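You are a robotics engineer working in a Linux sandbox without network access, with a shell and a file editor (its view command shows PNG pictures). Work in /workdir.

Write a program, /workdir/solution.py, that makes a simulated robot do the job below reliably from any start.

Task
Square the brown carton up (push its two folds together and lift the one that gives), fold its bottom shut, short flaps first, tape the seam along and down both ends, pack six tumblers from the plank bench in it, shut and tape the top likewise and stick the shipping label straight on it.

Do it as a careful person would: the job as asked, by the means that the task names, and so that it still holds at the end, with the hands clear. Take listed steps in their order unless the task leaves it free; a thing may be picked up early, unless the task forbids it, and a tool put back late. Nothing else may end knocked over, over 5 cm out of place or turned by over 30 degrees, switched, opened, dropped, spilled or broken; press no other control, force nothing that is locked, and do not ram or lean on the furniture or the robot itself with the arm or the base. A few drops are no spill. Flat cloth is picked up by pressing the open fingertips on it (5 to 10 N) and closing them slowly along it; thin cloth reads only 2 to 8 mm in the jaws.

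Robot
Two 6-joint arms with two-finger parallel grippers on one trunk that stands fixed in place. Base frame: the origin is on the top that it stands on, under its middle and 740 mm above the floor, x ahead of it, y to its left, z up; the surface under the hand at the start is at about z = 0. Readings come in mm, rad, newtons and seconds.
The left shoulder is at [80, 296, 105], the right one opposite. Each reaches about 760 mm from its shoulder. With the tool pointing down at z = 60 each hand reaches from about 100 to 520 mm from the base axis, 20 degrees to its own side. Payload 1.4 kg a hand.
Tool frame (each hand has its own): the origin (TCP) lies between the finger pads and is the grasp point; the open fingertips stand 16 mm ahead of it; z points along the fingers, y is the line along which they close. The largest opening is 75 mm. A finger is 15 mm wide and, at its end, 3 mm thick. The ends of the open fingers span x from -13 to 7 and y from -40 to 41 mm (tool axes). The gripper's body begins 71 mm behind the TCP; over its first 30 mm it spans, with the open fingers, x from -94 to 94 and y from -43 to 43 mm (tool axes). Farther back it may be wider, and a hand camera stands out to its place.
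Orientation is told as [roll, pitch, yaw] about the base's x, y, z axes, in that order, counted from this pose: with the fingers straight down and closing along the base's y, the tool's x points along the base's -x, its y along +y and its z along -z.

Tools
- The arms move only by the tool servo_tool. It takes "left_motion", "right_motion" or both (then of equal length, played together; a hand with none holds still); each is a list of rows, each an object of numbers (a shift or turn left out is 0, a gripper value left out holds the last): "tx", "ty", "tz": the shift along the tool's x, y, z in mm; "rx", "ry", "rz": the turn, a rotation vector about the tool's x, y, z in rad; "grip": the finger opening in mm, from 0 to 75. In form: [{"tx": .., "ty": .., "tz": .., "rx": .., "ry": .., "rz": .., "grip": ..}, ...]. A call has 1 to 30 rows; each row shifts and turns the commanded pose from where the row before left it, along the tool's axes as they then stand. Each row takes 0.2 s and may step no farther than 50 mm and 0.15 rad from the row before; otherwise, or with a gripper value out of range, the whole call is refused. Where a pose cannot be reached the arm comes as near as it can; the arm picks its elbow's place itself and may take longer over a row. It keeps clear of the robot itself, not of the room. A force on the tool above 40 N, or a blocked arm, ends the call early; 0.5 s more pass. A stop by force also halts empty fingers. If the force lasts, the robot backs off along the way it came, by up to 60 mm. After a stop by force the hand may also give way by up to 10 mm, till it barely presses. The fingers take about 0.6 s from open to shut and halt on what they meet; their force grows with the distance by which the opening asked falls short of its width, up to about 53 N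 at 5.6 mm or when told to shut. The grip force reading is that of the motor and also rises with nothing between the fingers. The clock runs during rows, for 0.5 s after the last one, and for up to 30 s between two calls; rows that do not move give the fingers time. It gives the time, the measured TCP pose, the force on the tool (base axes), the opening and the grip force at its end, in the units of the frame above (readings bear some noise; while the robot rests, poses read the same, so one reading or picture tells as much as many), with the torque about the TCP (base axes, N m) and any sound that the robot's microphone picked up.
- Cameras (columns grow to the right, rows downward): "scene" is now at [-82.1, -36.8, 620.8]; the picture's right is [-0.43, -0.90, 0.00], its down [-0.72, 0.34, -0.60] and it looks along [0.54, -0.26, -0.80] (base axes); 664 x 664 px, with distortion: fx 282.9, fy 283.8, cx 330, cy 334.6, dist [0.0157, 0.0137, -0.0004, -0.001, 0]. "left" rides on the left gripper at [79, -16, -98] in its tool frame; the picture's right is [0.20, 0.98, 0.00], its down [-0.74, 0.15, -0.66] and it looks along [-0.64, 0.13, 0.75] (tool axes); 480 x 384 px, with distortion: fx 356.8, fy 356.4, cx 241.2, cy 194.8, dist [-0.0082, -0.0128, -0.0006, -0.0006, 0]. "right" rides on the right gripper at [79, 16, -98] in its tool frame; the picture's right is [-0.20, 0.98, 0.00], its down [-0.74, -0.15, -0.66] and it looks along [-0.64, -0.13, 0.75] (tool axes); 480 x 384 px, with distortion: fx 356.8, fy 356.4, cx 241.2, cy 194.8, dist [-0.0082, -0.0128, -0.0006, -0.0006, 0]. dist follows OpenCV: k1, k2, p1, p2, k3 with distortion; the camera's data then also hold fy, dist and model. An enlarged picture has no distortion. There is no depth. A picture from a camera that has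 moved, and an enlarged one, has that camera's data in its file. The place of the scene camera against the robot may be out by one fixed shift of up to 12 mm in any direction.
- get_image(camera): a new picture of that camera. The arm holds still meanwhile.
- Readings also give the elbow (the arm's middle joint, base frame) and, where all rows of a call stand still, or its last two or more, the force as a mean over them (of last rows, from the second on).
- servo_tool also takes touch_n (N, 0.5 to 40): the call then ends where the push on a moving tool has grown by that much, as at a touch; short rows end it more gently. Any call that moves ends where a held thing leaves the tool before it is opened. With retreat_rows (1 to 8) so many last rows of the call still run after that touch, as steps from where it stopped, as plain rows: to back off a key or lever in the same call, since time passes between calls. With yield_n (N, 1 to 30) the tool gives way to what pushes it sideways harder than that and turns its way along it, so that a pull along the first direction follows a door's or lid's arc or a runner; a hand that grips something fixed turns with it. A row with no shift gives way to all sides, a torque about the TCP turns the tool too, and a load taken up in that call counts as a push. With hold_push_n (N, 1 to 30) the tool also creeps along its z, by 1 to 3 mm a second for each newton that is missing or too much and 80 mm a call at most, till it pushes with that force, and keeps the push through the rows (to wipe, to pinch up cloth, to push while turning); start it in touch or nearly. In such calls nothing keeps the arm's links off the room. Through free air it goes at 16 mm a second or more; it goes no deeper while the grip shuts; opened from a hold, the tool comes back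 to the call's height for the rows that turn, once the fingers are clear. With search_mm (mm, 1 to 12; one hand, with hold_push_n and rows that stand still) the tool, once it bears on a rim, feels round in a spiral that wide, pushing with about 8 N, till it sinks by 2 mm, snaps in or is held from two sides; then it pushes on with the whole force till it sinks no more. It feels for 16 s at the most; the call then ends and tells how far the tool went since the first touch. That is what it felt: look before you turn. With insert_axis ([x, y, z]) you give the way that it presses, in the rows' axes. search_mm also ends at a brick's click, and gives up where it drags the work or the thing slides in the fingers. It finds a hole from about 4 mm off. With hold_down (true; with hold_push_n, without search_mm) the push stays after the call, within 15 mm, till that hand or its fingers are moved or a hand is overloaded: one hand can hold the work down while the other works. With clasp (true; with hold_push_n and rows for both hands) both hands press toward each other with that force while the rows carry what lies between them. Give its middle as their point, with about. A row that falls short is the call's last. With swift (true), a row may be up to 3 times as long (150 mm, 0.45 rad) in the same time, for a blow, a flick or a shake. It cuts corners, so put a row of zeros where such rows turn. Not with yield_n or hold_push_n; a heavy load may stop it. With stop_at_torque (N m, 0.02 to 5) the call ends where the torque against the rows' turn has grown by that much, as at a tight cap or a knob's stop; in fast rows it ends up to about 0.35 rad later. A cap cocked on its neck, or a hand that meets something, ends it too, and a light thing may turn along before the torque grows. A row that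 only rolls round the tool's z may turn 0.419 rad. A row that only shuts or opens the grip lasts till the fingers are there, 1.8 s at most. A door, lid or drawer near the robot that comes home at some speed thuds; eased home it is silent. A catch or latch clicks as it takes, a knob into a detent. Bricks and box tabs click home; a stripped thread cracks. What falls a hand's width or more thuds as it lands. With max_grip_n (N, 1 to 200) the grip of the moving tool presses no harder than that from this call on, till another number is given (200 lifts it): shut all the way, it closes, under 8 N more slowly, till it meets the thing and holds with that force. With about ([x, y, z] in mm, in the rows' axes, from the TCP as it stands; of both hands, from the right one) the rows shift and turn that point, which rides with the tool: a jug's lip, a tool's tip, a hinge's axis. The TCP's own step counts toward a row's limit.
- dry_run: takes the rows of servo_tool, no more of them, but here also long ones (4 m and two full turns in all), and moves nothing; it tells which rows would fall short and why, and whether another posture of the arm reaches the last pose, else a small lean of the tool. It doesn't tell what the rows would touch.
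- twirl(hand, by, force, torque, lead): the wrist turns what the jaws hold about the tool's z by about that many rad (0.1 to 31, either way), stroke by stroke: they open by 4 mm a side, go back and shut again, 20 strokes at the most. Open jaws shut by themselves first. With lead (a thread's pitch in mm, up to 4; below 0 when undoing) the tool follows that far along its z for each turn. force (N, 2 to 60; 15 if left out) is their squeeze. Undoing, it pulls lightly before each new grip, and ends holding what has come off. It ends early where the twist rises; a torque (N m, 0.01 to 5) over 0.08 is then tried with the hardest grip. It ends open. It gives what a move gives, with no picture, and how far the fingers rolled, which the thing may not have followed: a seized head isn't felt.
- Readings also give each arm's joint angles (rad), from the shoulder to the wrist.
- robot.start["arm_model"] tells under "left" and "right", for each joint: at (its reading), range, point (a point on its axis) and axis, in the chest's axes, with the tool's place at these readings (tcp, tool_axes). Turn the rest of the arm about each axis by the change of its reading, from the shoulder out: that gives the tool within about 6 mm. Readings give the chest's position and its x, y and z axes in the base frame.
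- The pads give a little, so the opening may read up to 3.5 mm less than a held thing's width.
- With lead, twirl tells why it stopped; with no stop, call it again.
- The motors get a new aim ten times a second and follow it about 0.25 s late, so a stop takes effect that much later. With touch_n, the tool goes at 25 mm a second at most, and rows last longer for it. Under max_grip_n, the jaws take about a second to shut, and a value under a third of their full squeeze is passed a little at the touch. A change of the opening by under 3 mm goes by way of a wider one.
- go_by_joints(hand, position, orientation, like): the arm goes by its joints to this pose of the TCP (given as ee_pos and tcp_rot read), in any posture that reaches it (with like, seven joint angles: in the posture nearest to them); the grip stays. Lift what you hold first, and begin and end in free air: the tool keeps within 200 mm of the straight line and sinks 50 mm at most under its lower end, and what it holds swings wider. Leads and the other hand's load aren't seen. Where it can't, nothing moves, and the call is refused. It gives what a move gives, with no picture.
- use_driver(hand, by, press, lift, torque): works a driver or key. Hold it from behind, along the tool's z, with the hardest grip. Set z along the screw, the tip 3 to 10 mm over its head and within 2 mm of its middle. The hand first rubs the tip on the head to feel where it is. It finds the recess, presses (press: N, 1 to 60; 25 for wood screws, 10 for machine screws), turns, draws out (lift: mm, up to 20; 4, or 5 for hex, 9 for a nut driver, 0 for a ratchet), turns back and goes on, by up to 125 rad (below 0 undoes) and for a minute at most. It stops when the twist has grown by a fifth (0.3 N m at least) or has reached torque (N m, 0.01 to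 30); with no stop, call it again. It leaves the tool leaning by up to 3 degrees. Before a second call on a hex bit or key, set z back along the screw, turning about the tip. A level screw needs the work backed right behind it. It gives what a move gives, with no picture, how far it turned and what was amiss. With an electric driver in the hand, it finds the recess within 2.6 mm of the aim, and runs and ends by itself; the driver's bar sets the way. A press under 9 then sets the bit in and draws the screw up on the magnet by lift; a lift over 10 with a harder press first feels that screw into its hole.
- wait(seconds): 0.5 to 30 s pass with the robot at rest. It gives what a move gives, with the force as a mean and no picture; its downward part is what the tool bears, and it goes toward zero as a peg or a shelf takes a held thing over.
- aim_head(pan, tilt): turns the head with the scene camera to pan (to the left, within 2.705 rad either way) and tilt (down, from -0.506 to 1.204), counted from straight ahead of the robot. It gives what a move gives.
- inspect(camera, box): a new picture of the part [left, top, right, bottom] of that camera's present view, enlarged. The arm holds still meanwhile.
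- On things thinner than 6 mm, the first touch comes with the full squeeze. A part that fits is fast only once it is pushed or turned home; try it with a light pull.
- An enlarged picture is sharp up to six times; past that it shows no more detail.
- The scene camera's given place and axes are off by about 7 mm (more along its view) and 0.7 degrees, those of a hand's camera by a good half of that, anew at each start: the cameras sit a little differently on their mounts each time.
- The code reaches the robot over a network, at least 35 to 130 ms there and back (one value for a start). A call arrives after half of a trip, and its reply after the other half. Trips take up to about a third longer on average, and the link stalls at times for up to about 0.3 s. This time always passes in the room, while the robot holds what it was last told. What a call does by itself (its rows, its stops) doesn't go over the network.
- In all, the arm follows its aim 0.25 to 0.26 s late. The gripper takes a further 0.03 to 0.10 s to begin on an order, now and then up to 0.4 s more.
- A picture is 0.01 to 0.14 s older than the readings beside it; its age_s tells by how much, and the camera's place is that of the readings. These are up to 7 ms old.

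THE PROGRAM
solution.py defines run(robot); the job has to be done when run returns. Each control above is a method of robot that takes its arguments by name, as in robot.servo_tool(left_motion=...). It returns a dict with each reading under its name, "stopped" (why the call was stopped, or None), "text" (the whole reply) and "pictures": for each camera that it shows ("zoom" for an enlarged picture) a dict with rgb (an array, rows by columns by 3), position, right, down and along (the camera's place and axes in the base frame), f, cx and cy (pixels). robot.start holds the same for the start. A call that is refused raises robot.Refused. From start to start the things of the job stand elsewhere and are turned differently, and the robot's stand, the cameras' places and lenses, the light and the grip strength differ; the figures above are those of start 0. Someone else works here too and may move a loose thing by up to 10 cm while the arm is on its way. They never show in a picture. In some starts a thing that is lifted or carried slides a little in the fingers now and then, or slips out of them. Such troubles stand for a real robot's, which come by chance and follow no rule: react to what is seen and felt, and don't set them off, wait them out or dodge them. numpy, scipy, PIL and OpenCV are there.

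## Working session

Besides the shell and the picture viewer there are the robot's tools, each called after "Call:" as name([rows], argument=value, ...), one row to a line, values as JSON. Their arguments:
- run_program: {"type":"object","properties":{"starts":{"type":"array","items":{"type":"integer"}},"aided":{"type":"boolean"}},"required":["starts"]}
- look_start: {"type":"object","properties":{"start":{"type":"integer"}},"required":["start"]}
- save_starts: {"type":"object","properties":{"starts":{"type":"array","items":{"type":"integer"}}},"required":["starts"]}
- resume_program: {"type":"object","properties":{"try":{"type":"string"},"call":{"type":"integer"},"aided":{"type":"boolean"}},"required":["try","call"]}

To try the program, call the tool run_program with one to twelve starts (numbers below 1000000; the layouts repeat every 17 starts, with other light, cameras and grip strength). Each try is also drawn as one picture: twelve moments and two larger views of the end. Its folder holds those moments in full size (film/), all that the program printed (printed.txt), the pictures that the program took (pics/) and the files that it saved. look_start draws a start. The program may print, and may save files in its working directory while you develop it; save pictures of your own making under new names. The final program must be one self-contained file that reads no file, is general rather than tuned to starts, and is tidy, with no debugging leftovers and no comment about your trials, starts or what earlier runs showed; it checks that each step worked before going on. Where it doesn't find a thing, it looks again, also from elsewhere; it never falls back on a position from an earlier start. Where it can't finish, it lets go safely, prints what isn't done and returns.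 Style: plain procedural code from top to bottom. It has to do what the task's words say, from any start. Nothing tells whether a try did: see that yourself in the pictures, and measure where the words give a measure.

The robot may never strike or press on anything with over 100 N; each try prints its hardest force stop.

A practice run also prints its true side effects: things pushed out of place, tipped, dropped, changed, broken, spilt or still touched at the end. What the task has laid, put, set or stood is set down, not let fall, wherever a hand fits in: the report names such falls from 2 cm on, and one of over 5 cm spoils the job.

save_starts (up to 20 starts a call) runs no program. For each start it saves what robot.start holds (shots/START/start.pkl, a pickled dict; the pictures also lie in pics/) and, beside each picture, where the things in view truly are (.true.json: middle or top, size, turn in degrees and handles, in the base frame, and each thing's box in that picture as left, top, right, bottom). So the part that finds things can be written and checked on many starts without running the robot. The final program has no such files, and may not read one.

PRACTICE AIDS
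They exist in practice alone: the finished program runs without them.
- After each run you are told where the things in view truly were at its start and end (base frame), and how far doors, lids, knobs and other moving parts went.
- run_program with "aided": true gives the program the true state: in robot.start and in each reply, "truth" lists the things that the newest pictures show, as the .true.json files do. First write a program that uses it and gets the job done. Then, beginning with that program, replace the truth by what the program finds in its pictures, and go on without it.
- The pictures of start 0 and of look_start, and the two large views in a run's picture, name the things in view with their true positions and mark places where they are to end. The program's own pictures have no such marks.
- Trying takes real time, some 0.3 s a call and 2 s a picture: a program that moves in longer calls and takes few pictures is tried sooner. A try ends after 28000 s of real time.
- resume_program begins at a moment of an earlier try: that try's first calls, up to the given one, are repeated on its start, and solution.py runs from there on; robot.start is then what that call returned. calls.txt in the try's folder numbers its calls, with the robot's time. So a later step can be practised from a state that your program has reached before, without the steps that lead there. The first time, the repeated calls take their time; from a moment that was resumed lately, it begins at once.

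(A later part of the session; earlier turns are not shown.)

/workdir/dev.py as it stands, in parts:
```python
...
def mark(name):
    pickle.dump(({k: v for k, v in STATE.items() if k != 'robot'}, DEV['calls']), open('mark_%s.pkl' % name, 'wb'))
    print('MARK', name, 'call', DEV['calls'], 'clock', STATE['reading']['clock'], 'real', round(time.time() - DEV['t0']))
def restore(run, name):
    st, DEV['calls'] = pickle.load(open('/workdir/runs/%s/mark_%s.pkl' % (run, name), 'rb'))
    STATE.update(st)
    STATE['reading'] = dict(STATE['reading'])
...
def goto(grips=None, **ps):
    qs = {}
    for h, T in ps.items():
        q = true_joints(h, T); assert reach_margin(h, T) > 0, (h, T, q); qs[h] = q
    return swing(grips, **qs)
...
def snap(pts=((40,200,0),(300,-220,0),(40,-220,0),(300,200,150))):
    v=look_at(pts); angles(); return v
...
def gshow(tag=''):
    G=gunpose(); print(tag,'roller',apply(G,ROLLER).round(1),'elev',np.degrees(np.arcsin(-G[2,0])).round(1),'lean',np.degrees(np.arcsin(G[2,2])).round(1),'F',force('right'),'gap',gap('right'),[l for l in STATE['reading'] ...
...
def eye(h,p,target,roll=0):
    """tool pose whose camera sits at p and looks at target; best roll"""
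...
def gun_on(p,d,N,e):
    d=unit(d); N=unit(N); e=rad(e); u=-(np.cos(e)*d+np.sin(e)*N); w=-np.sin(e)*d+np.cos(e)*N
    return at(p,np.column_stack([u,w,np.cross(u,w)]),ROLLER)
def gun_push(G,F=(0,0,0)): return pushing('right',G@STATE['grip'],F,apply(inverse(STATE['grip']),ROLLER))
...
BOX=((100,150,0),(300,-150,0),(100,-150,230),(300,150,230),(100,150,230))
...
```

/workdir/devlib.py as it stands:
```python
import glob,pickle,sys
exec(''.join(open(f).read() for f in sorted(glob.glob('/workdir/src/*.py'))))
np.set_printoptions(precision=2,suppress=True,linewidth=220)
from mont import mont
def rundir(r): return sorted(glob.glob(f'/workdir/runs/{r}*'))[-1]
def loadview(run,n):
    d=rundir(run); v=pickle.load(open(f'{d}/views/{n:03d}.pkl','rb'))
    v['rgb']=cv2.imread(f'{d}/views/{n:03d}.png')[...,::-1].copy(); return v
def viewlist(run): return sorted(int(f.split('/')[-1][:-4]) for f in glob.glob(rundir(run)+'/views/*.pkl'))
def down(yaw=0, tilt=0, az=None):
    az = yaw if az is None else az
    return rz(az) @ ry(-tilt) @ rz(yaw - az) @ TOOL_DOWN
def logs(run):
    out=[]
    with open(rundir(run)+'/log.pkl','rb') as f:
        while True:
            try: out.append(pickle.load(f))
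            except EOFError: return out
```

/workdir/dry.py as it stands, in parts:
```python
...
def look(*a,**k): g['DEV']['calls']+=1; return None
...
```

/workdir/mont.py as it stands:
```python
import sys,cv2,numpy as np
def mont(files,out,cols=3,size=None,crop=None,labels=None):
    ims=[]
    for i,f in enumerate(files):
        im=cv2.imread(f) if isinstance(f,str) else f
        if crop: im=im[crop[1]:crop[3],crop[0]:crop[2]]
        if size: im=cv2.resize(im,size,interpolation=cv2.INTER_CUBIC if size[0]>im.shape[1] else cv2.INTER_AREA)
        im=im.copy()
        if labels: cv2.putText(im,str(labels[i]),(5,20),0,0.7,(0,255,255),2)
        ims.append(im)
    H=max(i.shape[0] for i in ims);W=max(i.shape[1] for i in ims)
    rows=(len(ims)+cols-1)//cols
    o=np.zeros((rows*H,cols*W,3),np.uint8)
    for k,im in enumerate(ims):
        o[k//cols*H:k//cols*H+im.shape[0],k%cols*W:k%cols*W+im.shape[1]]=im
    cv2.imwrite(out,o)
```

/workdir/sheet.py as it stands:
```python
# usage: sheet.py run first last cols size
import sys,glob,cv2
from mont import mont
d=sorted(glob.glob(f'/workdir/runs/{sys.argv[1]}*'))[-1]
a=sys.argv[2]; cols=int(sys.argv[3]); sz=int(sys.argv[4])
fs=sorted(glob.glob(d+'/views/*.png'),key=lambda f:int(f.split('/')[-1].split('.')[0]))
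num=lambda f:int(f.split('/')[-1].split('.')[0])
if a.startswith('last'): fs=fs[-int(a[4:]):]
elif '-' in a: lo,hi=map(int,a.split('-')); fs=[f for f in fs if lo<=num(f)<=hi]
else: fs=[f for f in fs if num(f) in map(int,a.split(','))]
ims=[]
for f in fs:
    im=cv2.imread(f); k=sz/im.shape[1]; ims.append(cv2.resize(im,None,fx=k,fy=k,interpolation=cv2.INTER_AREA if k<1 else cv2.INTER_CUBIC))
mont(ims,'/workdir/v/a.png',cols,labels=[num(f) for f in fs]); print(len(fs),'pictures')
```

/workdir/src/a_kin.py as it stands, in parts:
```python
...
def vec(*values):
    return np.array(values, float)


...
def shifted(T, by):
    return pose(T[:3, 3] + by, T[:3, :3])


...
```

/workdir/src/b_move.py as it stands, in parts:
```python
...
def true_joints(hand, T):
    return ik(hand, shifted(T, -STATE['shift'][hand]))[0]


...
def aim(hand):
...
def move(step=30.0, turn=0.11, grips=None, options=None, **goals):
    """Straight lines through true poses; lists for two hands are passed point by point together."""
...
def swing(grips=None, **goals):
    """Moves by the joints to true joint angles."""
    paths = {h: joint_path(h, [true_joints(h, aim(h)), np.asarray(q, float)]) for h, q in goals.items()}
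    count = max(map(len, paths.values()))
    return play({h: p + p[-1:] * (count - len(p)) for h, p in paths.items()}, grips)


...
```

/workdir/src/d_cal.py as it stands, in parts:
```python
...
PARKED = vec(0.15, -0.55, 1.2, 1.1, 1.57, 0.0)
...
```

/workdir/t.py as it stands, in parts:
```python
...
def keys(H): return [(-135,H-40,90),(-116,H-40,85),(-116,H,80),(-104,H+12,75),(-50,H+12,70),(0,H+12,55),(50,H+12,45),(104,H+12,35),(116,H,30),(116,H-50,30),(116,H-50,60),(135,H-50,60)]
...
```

View /workdir/v/a.png

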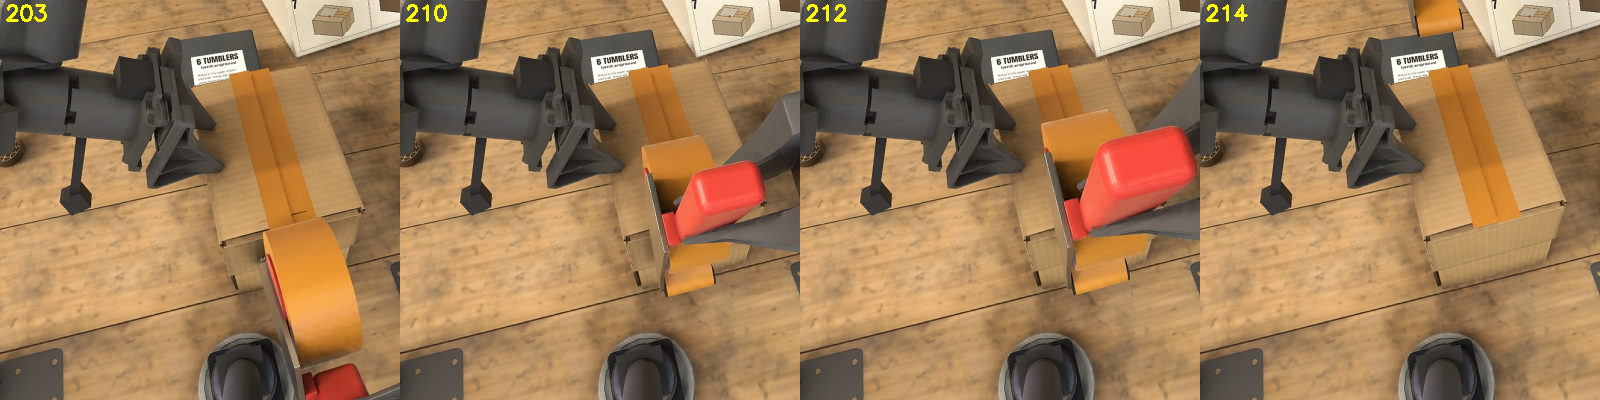

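```bash
cd /workdir; python3 - <<'EOF'
import cv2
from mont import mont
ims=[]
for r,n,b in (('033',203,(0.45,0.35,0.95,0.85)),('033',214,(0.45,0.35,0.95,0.85)),('032',202,(0.3,0.45,0.85,1.0))):
    im=cv2.imread(f'runs/{r}_start2/views/{n}.png'); H,W=im.shape[:2]
    ims.append(cv2.resize(im[int(b[1]*H):int(b[3]*H),int(b[0]*W):int(b[2]*W)],(520,520),interpolation=cv2.INTER_CUBIC))
mont(ims,'v/a.png',3)
from devlib import *
for r in ('031','032','033'):
    print(r,[(c,[l for l in rd['text'].split('\n') if 'heard' in l]) for c,_,rd in logs(r)])
print(logs('033')[5][2].keys())
EOF
```

```text
031 [(177, []), (178, []), (180, []), (182, ['heard: rip']), (184, ['heard: rip']), (186, [])]
032 [(188, []), (190, ['heard: rip']), (192, []), (194, []), (195, ['heard: rip, rip, rip']), (197, ['heard: rip, rip, rip']), (199, ['heard: rip']), (201, []), (203, [])]
033 [(199, []), (200, []), (201, []), (202, []), (204, []), (205, ['heard: snap']), (206, []), (207, []), (208, []), (209, []), (211, []), (213, [])]
dict_keys(['stopped', 'text', 'clock', 'left_ee_pos', 'left_tcp_rot', 'left_force', 'left_torque', 'left_finger_gap', 'left_grip_force', 'left_joint angles', 'left_elbow', 'right_ee_pos', 'right_tcp_rot', 'right_force', 'right_torque', 'right_finger_gap', 'right_grip_force', 'right_joint angles', 'right_elbow', "right joints allow a turn about the tool's z of", 'chest position', 'chest axes', 'head pan, tilt', 'heard', 'truth'])
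```

View /workdir/v/a.png

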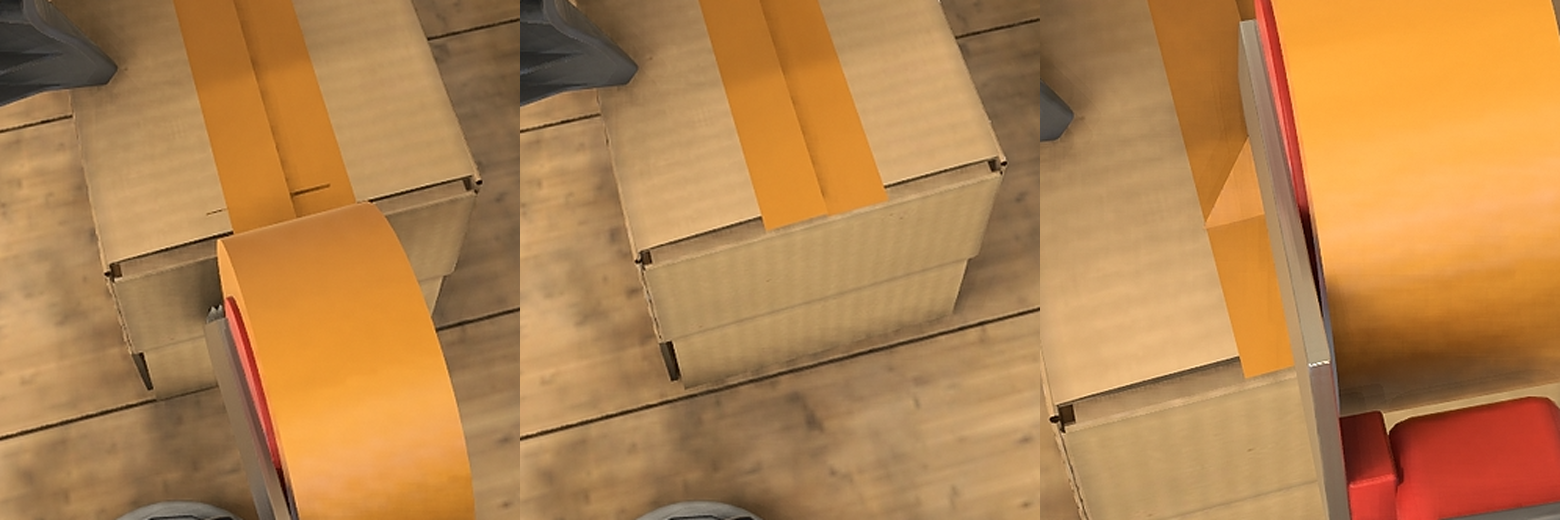

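```bash
cd /workdir; cat > e.py <<'EOF'
def experiment():
    restore('032_start2','near')
    d=-X; H=164; c=vec(208,-69,0)
    K=lambda s,z,e,F=(0,0,0): gun_push(gun_on(c+s*d+z*Z,d,Z,e),F)
    def go(*ks,step=8):
        move(right=[K(*k) for k in ks],step=step,turn=0.06); gshow()
    go((104,H+12,30,-5*Z))
    go((118,H+12,30,-5*Z),(128,H+6,30,-1*Z),(128,H-3,30))
    go((116,H-6,28,-6*d)); snap(BOX)
    go((116,H-30,28,-6*d))
    go((116,H-55,28,-6*d)); snap(BOX)
    mark('down')
    for e in (40,52):
        go((116,H-55,e,-4*d))
    go((135,H-55,50),(145,H+30,55))
    go((0,H+70,90),(-130,H+50,90),step=20); snap(BOX)
    move(left=shifted(aim('left'),vec(0,30,90))); swing(left=PARKED)
    q=true_joints('right',aim('right')); q[0]=-0.7; swing(right=q)
    mark('taped')
    goto(left=eye('left',vec(420,40,230),vec(312,-75,130))); look('left')
EOF
./b
```

```text
   call 201 right room 7 (row 5/5)
   call 203 right room 7 (row 4/4)
   call 204 right room 7 (row 4/4)
MARK down call 205 clock 382.79999999999995 real 0
MARK taped call 213 clock 402.69999999999993 real 1
MARK end call 215 clock 407.3999999999999 real 1
```

Call:
resume_program(try="032_start2", call=198, aided=true)

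```text
start 2: the program ran to its end; ended at 407 s after 17 calls; force stops 0; side effects: tape gun is still touched; picture: runs/034_start2/film.png
truly, at the start (base frame, mm): tumbler middle [269.0, 6.0, 29.0], turned -106.0 degrees; brown carton inside top [144.0, -153.0, 74.0], turned -86.0 degrees; tumbler middle [337.0, 95.0, 29.0], turned -98.0 degrees; tumbler middle [184.0, 84.0, 29.0], turned -82.0 degrees; tumbler middle [309.0, 208.0, 29.0], turned -109.0 degrees; tumbler middle [212.0, 179.0, 29.0], turned -66.0 degrees; tumbler middle [186.0, 9.0, 29.0], turned -96.0 degrees; shipping label middle [384.0, -43.0, 75.0], turned -92.0 degrees; brown carton back top flap middle [275.0, -283.0, 11.0], turned to 0.0 degrees (shut 90.0, open 0.0); carton leaflet middle [591.0, -367.0, 133.0], turned -81.0 degrees; brown carton back wall middle [194.0, -289.0, 11.0], turned to 178.0 degrees (shut 90.0, open 0.0); brown carton front top flap middle [264.0, -143.0, 2.0], turned to 0.0 degrees (shut 90.0, open 0.0); brown carton left top flap middle [258.0, -114.0, 8.0], turned to 0.0 degrees (shut 90.0, open 0.0); label feeder middle [417.0, -45.0, 38.0], turned -92.0 degrees; red tape gun middle [173.0, -487.0, 29.0], turned 15.0 degrees; brown carton left wall middle [181.0, -120.0, 8.0], turned to 2.0 degrees (shut 90.0, open 0.0)
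truly, at the end (base frame, mm): brown carton middle [213.0, -5.0, 117.0], turned -178.0 degrees; brown carton inside top [216.0, -76.0, 156.0], turned -178.0 degrees; tumbler middle [217.0, 434.0, 29.0], turned -21.0 degrees; tumbler middle [379.0, 356.0, 29.0], turned -12.0 degrees; tumbler middle [300.0, 357.0, 29.0], turned -37.0 degrees; tumbler middle [381.0, 277.0, 29.0], turned -33.0 degrees; shipping label middle [384.0, -43.0, 75.0], turned -92.0 degrees; brown carton left wall middle [317.0, -73.0, 117.0], turned to 89.8 degrees (shut 90.0, open 0.0); brown carton left bottom flap middle [282.0, -74.0, 158.0], turned to 89.8 degrees (shut 90.0, open 0.0); red tape gun middle [442.0, -431.0, 357.0], turned 164.0 degrees; brown carton left top flap middle [317.0, -73.0, 39.0], turned to 0.8 degrees (shut 90.0, open 0.0); label feeder middle [417.0, -45.0, 38.0], turned -92.0 degrees; brown carton front bottom flap middle [214.0, -40.0, 164.0], turned to 87.9 degrees (shut 90.0, open 0.0); brown carton back bottom flap middle [217.0, -113.0, 162.0], turned to 90.1 degrees (shut 90.0, open 0.0); brown carton back wall middle [218.0, -148.0, 117.0], turned to 90.2 degrees (shut 90.0, open 0.0); brown carton front top flap middle [213.0, -6.0, 35.0], turned to 1.9 degrees (shut 90.0, open 0.0)
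truly, parts that move: brown carton back top flap turns from 90 (shut) to 0 (open) degrees: 0 at the start, 0 to 0 on the way, 0 at the end; brown carton back wall turns from 90 (shut) to 0 (open) degrees: 178 at the start, 90.2 to 178 on the way, 90.2 at the end; brown carton front top flap turns from 90 (shut) to 0 (open) degrees: 0 at the start, 0 to 3.1 on the way, 1.9 at the end; brown carton left top flap turns from 90 (shut) to 0 (open) degrees: 0 at the start, 0 to 0.8 on the way, 0.8 at the end; brown carton left wall turns from 90 (shut) to 0 (open) degrees: 2 at the start, 2 to 89.8 on the way, 89.8 at the end; brown carton front bottom flap turns from 90 (shut) to 0 (open) degrees: 87.9 at the start, 87.9 to 87.9 on the way, 87.9 at the end; brown carton left bottom flap turns from 90 (shut) to 0 (open) degrees: 89.9 at the start, 89.8 to 89.9 on the way, 89.8 at the end; brown carton right bottom flap turns from 90 (shut) to 0 (open) degrees: 89.9 at the start, 89.8 to 89.9 on the way, 89.8 at the end
 roller [106.5 -68.1 177.6] elev 30.5 lean 0.2 F [ 0.7 -1.1  1.6] gap 21.9 []
 roller [ 79.4 -66.2 160.4] elev 30.9 lean 0.0 F [-3.3 -1.7 -0.5] gap 21.9 []
 roller [132.7 -88.7 188.9] elev 18.6 lean 0.8 F [-4.   0.1 -0.9] gap 21.9 []
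   C=([213,-6,116.0],-178,90) Fb=87.9 Ft=1.1 I=([216,-78,156.0],-178,None) Kb=90.1 L=89.8 Lb=89.8 R=89.8 Rb=89.8
 roller [142.6 -92.2 178.8] elev 14.9 lean 1.0 F [-0.2 -1.4 -0.5] gap 21.9 []
 roller [ 156.3 -102.1  174.5] elev 9.5 lean 1.2 F [-0.8 -1.3  2.5] gap 21.9 []
   C=([213,-5,116.0],-178,90) Fb=87.9 Ft=1.5 I=([216,-77,156.0],-178,None) Kb=90.1 L=89.8 Lb=89.8 R=89.8 Rb=89.8
MARK down call 205 clock 382.8 real 13
 roller [ 170.9 -100.6  172.8] elev 19.7 lean 2.1 F [0.  2.3 0.1] gap 21.9 []
 roller [ 191.5 -104.   170.8] elev 29.9 lean 2.6 F [-1.6 -0.7  3.6] gap 21.9 []
 roller [ 62.5 -66.7 193.2] elev 55.2 lean -0.0 F [ 3.3  1.  -9.2] gap 21.9 []
 roller [335.7 -68.8 213.4] elev 89.0 lean 0.7 F [ -4.    1.7 -10.5] gap 21.9 ['heard: snap']
   C=([213,-3,116.0],-178,90) Fb=87.9 Ft=3.0 I=([216,-75,156.0],-178,None) Kb=90.1 L=89.8 Lb=89.8 R=89.8 Rb=89.8
MARK taped call 213 clock 402.6 real 44
MARK end call 215 clock 407.2 real 51
```

```bash
cd /workdir; python3 sheet.py 034 last4 4 400
```

```text
4 pictures
```

View /workdir/v/a.png

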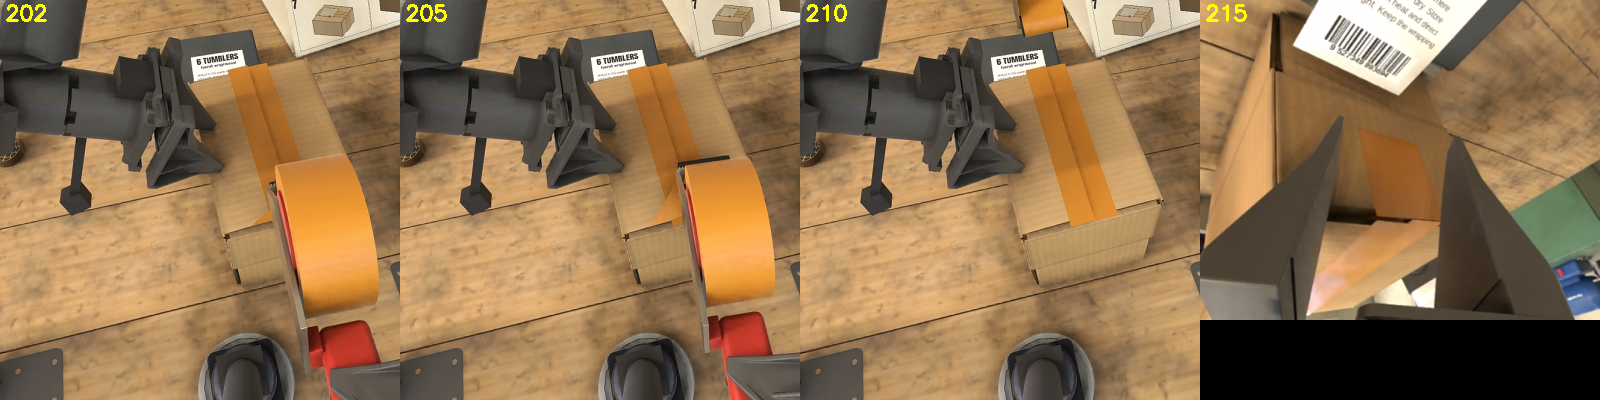

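```bash
cd /workdir; ls; ls src
```

```text
__pycache__
b
build.py
calib0.py
calib1.py
cam.py
dev.py
devlib.py
dry.py
e.py
kin.py
mont.py
mot.py
o
pickcal.py
pics
runs
sheet.py
shots
solution.py
src
start0
t.py
t2.py
v
a_kin.py
b_move.py
b_room.py
c_cam.py
d_cal.py
f_turn.py
```

```bash
cd /workdir; cat src/a_kin.py src/b_move.py src/b_room.py
```

```text
import itertools

import numpy as np
import cv2
from scipy.optimize import least_squares
from scipy.spatial.transform import Rotation

# ---------------------------------------------------------------- geometry

SIDE = {'left': 1, 'right': -1}
TOOL_DOWN = np.diag([-1.0, 1.0, -1.0])
Q_LOW = np.array([-2.583, -1.536, 0.035, -1.536, 0.035, -2.059])
Q_HIGH = np.array([3.019, 2.059, 3.054, 1.536, 3.107, 2.059])
UPPER_ARM, FOREARM, FOREARM_BEND, WRIST, HAND, CRANK = 264.0, 252.2, 0.2402, 74.0, 166.3, 44.0
X, Y, Z = np.eye(3)


def vec(*values):
    return np.array(values, float)


def unit(v):
    return np.asarray(v, float) / np.linalg.norm(v)


def wrap(angle):
    return (angle + np.pi) % (2 * np.pi) - np.pi


def rx(a):
    c, s = np.cos(a), np.sin(a)
    return np.array([[1, 0, 0], [0, c, -s], [0, s, c]])


def ry(a):
    c, s = np.cos(a), np.sin(a)
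    return np.array([[c, 0, s], [0, 1, 0], [-s, 0, c]])


def rz(a):
    c, s = np.cos(a), np.sin(a)
    return np.array([[c, -s, 0], [s, c, 0], [0, 0, 1]])


def turn_matrix(rotvec):
    return cv2.Rodrigues(np.asarray(rotvec, float))[0]


def turn_vector(R):
    return Rotation.from_matrix(R).as_rotvec()


def pose(position=(0, 0, 0), R=None):
    T = np.eye(4)
    T[:3, 3] = position
    if R is not None:
        T[:3, :3] = R
    return T


def inverse(T):
    return pose(-T[:3, :3].T @ T[:3, 3], T[:3, :3].T)


def apply(T, points):
    return np.asarray(points, float) @ T[:3, :3].T + T[:3, 3]


def shifted(T, by):
    return pose(T[:3, 3] + by, T[:3, :3])


def tool_axes(along, closing):
    """Tool orientation from the fingers' direction and their closing line."""
    z = unit(along)
    y = unit(closing - np.dot(closing, z) * z)
    return np.column_stack([np.cross(y, z), y, z])


def arm_chain(hand, q):
    """Tool pose and the shoulder, elbow and two wrist points for joint angles q."""
    s = -SIDE[hand]
    swing = rz(s * q[0])
    shoulder = vec(60, 300 * SIDE[hand], 105.1) + 20 * swing[:, 0]
    elbow = shoulder + UPPER_ARM * swing @ ry(q[1])[:, 2]
    knuckle = elbow + FOREARM * swing @ ry(q[1] + q[2] - FOREARM_BEND)[:, 2]
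    B = swing @ ry(q[1] + q[2] + q[3])
    wrist = knuckle + WRIST * B[:, 2]
    R = B @ rx(s * (q[4] - np.pi / 2)) @ rz(s * q[5])
    return pose(wrist + R @ [CRANK, 0, HAND], R), np.array([shoulder, elbow, knuckle, wrist])


def fk(hand, q):
    return arm_chain(hand, q)[0]


def ik(hand, T):
    """Joint angles for a tool pose, and their least distance from a limit (below 0: out of reach)."""
    s = -SIDE[hand]
    w = T[:3, 3] - T[:3, :3] @ [CRANK, 0, HAND] - [60, 300 * SIDE[hand], 105.1]
    swing = np.arctan2(w[1], w[0])
    M = rz(-swing) @ T[:3, :3]
    side, pitch = -np.arcsin(np.clip(M[1, 2], -1, 1)), np.arctan2(M[0, 2], M[2, 2])
    N = (ry(pitch) @ rx(side)).T @ M
    u, v = np.hypot(w[0], w[1]) - 20 - WRIST * np.sin(pitch), w[2] - WRIST * np.cos(pitch)
    c = (u * u + v * v - UPPER_ARM ** 2 - FOREARM ** 2) / (2 * UPPER_ARM * FOREARM)
    bend = np.arccos(np.clip(c, -1, 1))
    q2 = np.arctan2(u, v) - np.arctan2(FOREARM * np.sin(bend), UPPER_ARM + FOREARM * np.cos(bend))
    q3 = bend + FOREARM_BEND
    q = vec(s * swing, q2, q3, wrap(pitch - q2 - q3), np.pi / 2 + s * side, s * np.arctan2(N[1, 0], N[0, 0]))
    return q, min((q - Q_LOW).min(), (Q_HIGH - q).min(), 4 * (1 - c))


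def gravity_load(hand, q):
    """Rough torque (N m) that the arm's own weight puts on each joint."""
    T, (shoulder, elbow, knuckle, wrist) = arm_chain(hand, q)
    places = np.array([(shoulder + elbow) / 2, (elbow + knuckle) / 2, (knuckle + wrist) / 2, wrist,
                       wrist + T[:3, :3] @ [5, 0, 80]])
    weights = 9.81e-3 * vec(1.2, 1.0, 0.45, 0.4, 0.7)
    swing = rz(-SIDE[hand] * q[0])
    load = np.zeros(6)
    for joint, first, point in ((1, 0, shoulder), (2, 1, elbow), (3, 2, knuckle)):
        load[joint] = weights[first:] @ ((places[first:] - point) @ swing[:, 0])
    return load


# ---------------------------------------------------------------- moving

STATE = {}
STIFFNESS = vec(80, 80, 80, 10.5, 10.5, 10.5)


class Trouble(Exception):
    """A step of the job could not be done."""


def begin(robot):
    STATE.update(robot=robot, reading=robot.start, scene_fix=np.eye(4),
                 sag=np.zeros(6), load={h: (0, None) for h in SIDE},
                 offset={h: np.zeros(6) for h in SIDE}, shift={h: np.zeros(3) for h in SIDE},
                 mount={h: np.eye(4) for h in SIDE})
    STATE['command'] = {h: read_pose(h) for h in SIDE}


def read_joints(hand, reading=None):
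    return np.delete((reading or STATE['reading'])[hand + '_joint angles'], 2)


def read_pose(hand, reading=None):
    reading = reading or STATE['reading']
    R = Rotation.from_euler('xyz', reading[hand + '_tcp_rot']).as_matrix() @ TOOL_DOWN
    return pose(reading[hand + '_ee_pos'], R)


def joint_error(hand, q):
    return STATE['offset'][hand] + STATE['sag'] * gravity_load(hand, q)


def to_true(hand, T):
    """Where the tool truly is when it reads T."""
    q = ik(hand, T)[0]
    return true_pose(hand, q + joint_error(hand, q))


def true_pose(hand, q):
    return shifted(fk(hand, q), STATE['shift'][hand])


def true_joints(hand, T):
    return ik(hand, shifted(T, -STATE['shift'][hand]))[0]


def motor_joints(hand, T):
    q = true_joints(hand, T)
    return q - joint_error(hand, q - joint_error(hand, q)) + load_lead(hand, q)


def load_lead(hand, q):
    """How far the motors' aims must lead for the joints to bear what the hand carries."""
    weight, centre = STATE['load'][hand]
    return 1e-3 * weight * jacobian(hand, q, centre)[2] / STIFFNESS if weight else np.zeros(6)


def where(hand):
    return to_true(hand, read_pose(hand))


def aim(hand):
    told = ik(hand, STATE['command'][hand])[0]
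    q = told + joint_error(hand, told)
    for _ in range(3):
        read = told - load_lead(hand, q)
        q = read + joint_error(hand, read)
    return true_pose(hand, q)


def jacobian(hand, q, point):
    """How a point of the tool shifts (mm) and how the tool turns for each joint."""
    T = fk(hand, q)
    others = [fk(hand, q + 1e-4 * step) for step in np.eye(6)]
    return np.array([np.r_[apply(U, point) - apply(T, point), turn_vector(U[:3, :3] @ T[:3, :3].T)]
                     for U in others]).T / 1e-4


def pushing(hand, T, push, point=(3, 0, 16)):
    """The pose to ask for so that the soft arm, held at T, pushes with that force (N) at a point of the tool."""
    q = true_joints(hand, T)
    return true_pose(hand, q + 1e-3 * jacobian(hand, q, point)[:3].T @ np.asarray(push, float) / STIFFNESS)


def force(hand):
    return vec(*STATE['reading'][hand + '_force'])


def gap(hand):
    return STATE['reading'][hand + '_finger_gap']


def reach_margin(hand, T):
    q, margin = ik(hand, shifted(T, -STATE['shift'][hand]))
    q = q - STATE['offset'][hand]
    return min(margin, (q - Q_LOW).min(), (Q_HIGH - q).min())


def apart(A, B):
    """Distance (mm) and angle (rad) between two poses."""
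    cosine = (np.trace(A[:3, :3].T @ B[:3, :3]) - 1) / 2
    return np.linalg.norm(A[:3, 3] - B[:3, 3]), np.arccos(np.clip(cosine, -1, 1))


def between(A, B, share):
    turn = turn_vector(A[:3, :3].T @ B[:3, :3])
    return pose(A[:3, 3] + share * (B[:3, 3] - A[:3, 3]), A[:3, :3] @ turn_matrix(share * turn))


def play(paths, grips=None, **options):
    """Runs the hands through equally long lists of true poses, a row each. Gives the reason of a stop."""
    count = len(next(iter(paths.values())))
    for first in range(0, count, 30):
        motions = {}
        for hand, path in paths.items():
            rows = []
            for T in path[first:first + 30]:
                goal = fk(hand, motor_joints(hand, T))
                step = inverse(STATE['command'][hand]) @ goal
                row = dict(zip(('tx', 'ty', 'tz', 'rx', 'ry', 'rz'),
                               map(float, [*step[:3, 3], *turn_vector(step[:3, :3])])))
                if grips and hand in grips:
                    row['grip'] = float(grips[hand])
                rows.append(row)
                STATE['command'][hand] = goal
            motions[hand + '_motion'] = rows
        reading = STATE['reading'] = STATE['robot'].servo_tool(**motions, **options)
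        stop = reading['stopped'] or ('out of reach' if 'out of reach' in reading['text'] else None)
        if stop:
            print('   STOP', [l[:150] for l in reading['text'].split('\n') if ('stopped' in l and 'as was asked' not in l) or 'out of reach' in l])  # DEV
            for hand in paths:
                STATE['command'][hand] = read_pose(hand)
            return stop
    return None


def move(step=30.0, turn=0.11, grips=None, options=None, **goals):
    """Straight lines through true poses; lists for two hands are passed point by point together."""
    goals = {h: g if isinstance(g, list) else [g] for h, g in goals.items()}
    last = {h: aim(h) for h in goals}
    paths = {h: [] for h in goals}
    for k in range(max(map(len, goals.values()))):
        ends = {h: g[min(k, len(g) - 1)] for h, g in goals.items()}
        spans = np.array([apart(last[h], ends[h]) for h in goals])
        count = max(1, int(np.ceil((spans / [step, turn]).max() - 1e-6)))
        for h in goals:
            paths[h] += [between(last[h], ends[h], (i + 1) / count) for i in range(count)]
        last = ends
    for h, path in paths.items():
        if min(reach_margin(h, T) for T in path) < 0:
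            raise Trouble('the %s hand cannot reach along its way' % h)
    return play(paths, grips, **(options or {}))


def joint_path(hand, waypoints, step=42.0):
    path = []
    for qa, qb in zip(waypoints, waypoints[1:]):
        probes = [true_pose(hand, qa + (qb - qa) * k / 8) for k in range(9)]
        spans = np.array([apart(A, B) for A, B in zip(probes, probes[1:])])
        count = max(1, int(np.ceil(8 * (spans / [step, step / 320]).max())))
        path += [true_pose(hand, qa + (qb - qa) * (k + 1) / count) for k in range(count)]
    return path


def swing(grips=None, **goals):
    """Moves by the joints to true joint angles."""
    paths = {h: joint_path(h, [true_joints(h, aim(h)), np.asarray(q, float)]) for h, q in goals.items()}
    count = max(map(len, paths.values()))
    return play({h: p + p[-1:] * (count - len(p)) for h, p in paths.items()}, grips)


def set_grip(hand, opening, **options):
    play({hand: [aim(hand)]}, {hand: opening}, **options)
    return gap(hand)


# ---------------------------------------------------------------- room to move

TIP = vec(3, 0, 16)


def hand_points(hand, opening):
    """Points on the outline of a gripper and its camera, in the tool's frame."""
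    points = []
    for s in (1, -1):
        for x, z, thick in ((7, 16, 2), (-4, 16, 2), (7, -15, 7), (-35, -15, 7), (7, -40, 18), (-62, -42, 18),
                            (-92, -58, 27), (-45, -58, 27), (7, -58, 27)):
            points += [(x, s * opening / 2, z), (x, s * min(opening / 2 + thick, 56), z)]
        points += [(x, s * 43, z) for x in (-92, -45, 5) for z in (-70, -95)]
    points += [(-CRANK + 30 * np.cos(a), 30 * np.sin(a), z) for a in np.arange(8) * np.pi / 4 for z in (-120, -155, -190)]
    side = -16 * SIDE[hand]
    points += [vec(90, side, -116) + 18 * s * axis for s in (1, -1) for axis in np.eye(3)]
    return np.array(points + [(x, side / 2, -123) for x in (10, 35, 60)], float)


def line_distance(points, a, b):
    share = np.clip((points - a) @ (b - a) / ((b - a) @ (b - a)), 0, 1)
    return np.linalg.norm(points - a - share[:, None] * (b - a), axis=1).min()


def room(hand, T, outline):
    """The least of a pose's margins, in mm: to the bench, to the robot's own body and (scaled) to the joints' limits."""
    margin = 100 * reach_margin(hand, T)
    if margin < 0:
        return margin
    shoulder, elbow, knuckle, wrist = arm_chain(hand, true_joints(hand, T))[1] + STATE['shift'][hand]
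    points = apply(T, outline)
    body = points[outline[:, 2] < -30]
    arm = np.vstack([np.linspace(shoulder, elbow, 6), np.linspace(elbow, knuckle, 6), [wrist]])
    foot = vec(60, 300 * SIDE[hand], 0)
    return min(margin, body[:, 2].min() - 5, min(knuckle[2], wrist[2]) - 45,
               line_distance(points, foot, foot + 110 * Z) - 72, line_distance(points, shoulder, elbow) - 57,
               line_distance(points, 0 * Z, 600 * Z) - 32, line_distance(points, 0 * Z, 30 * Z) - 55,
               line_distance(arm, 0 * Z, 600 * Z) - 62)
```

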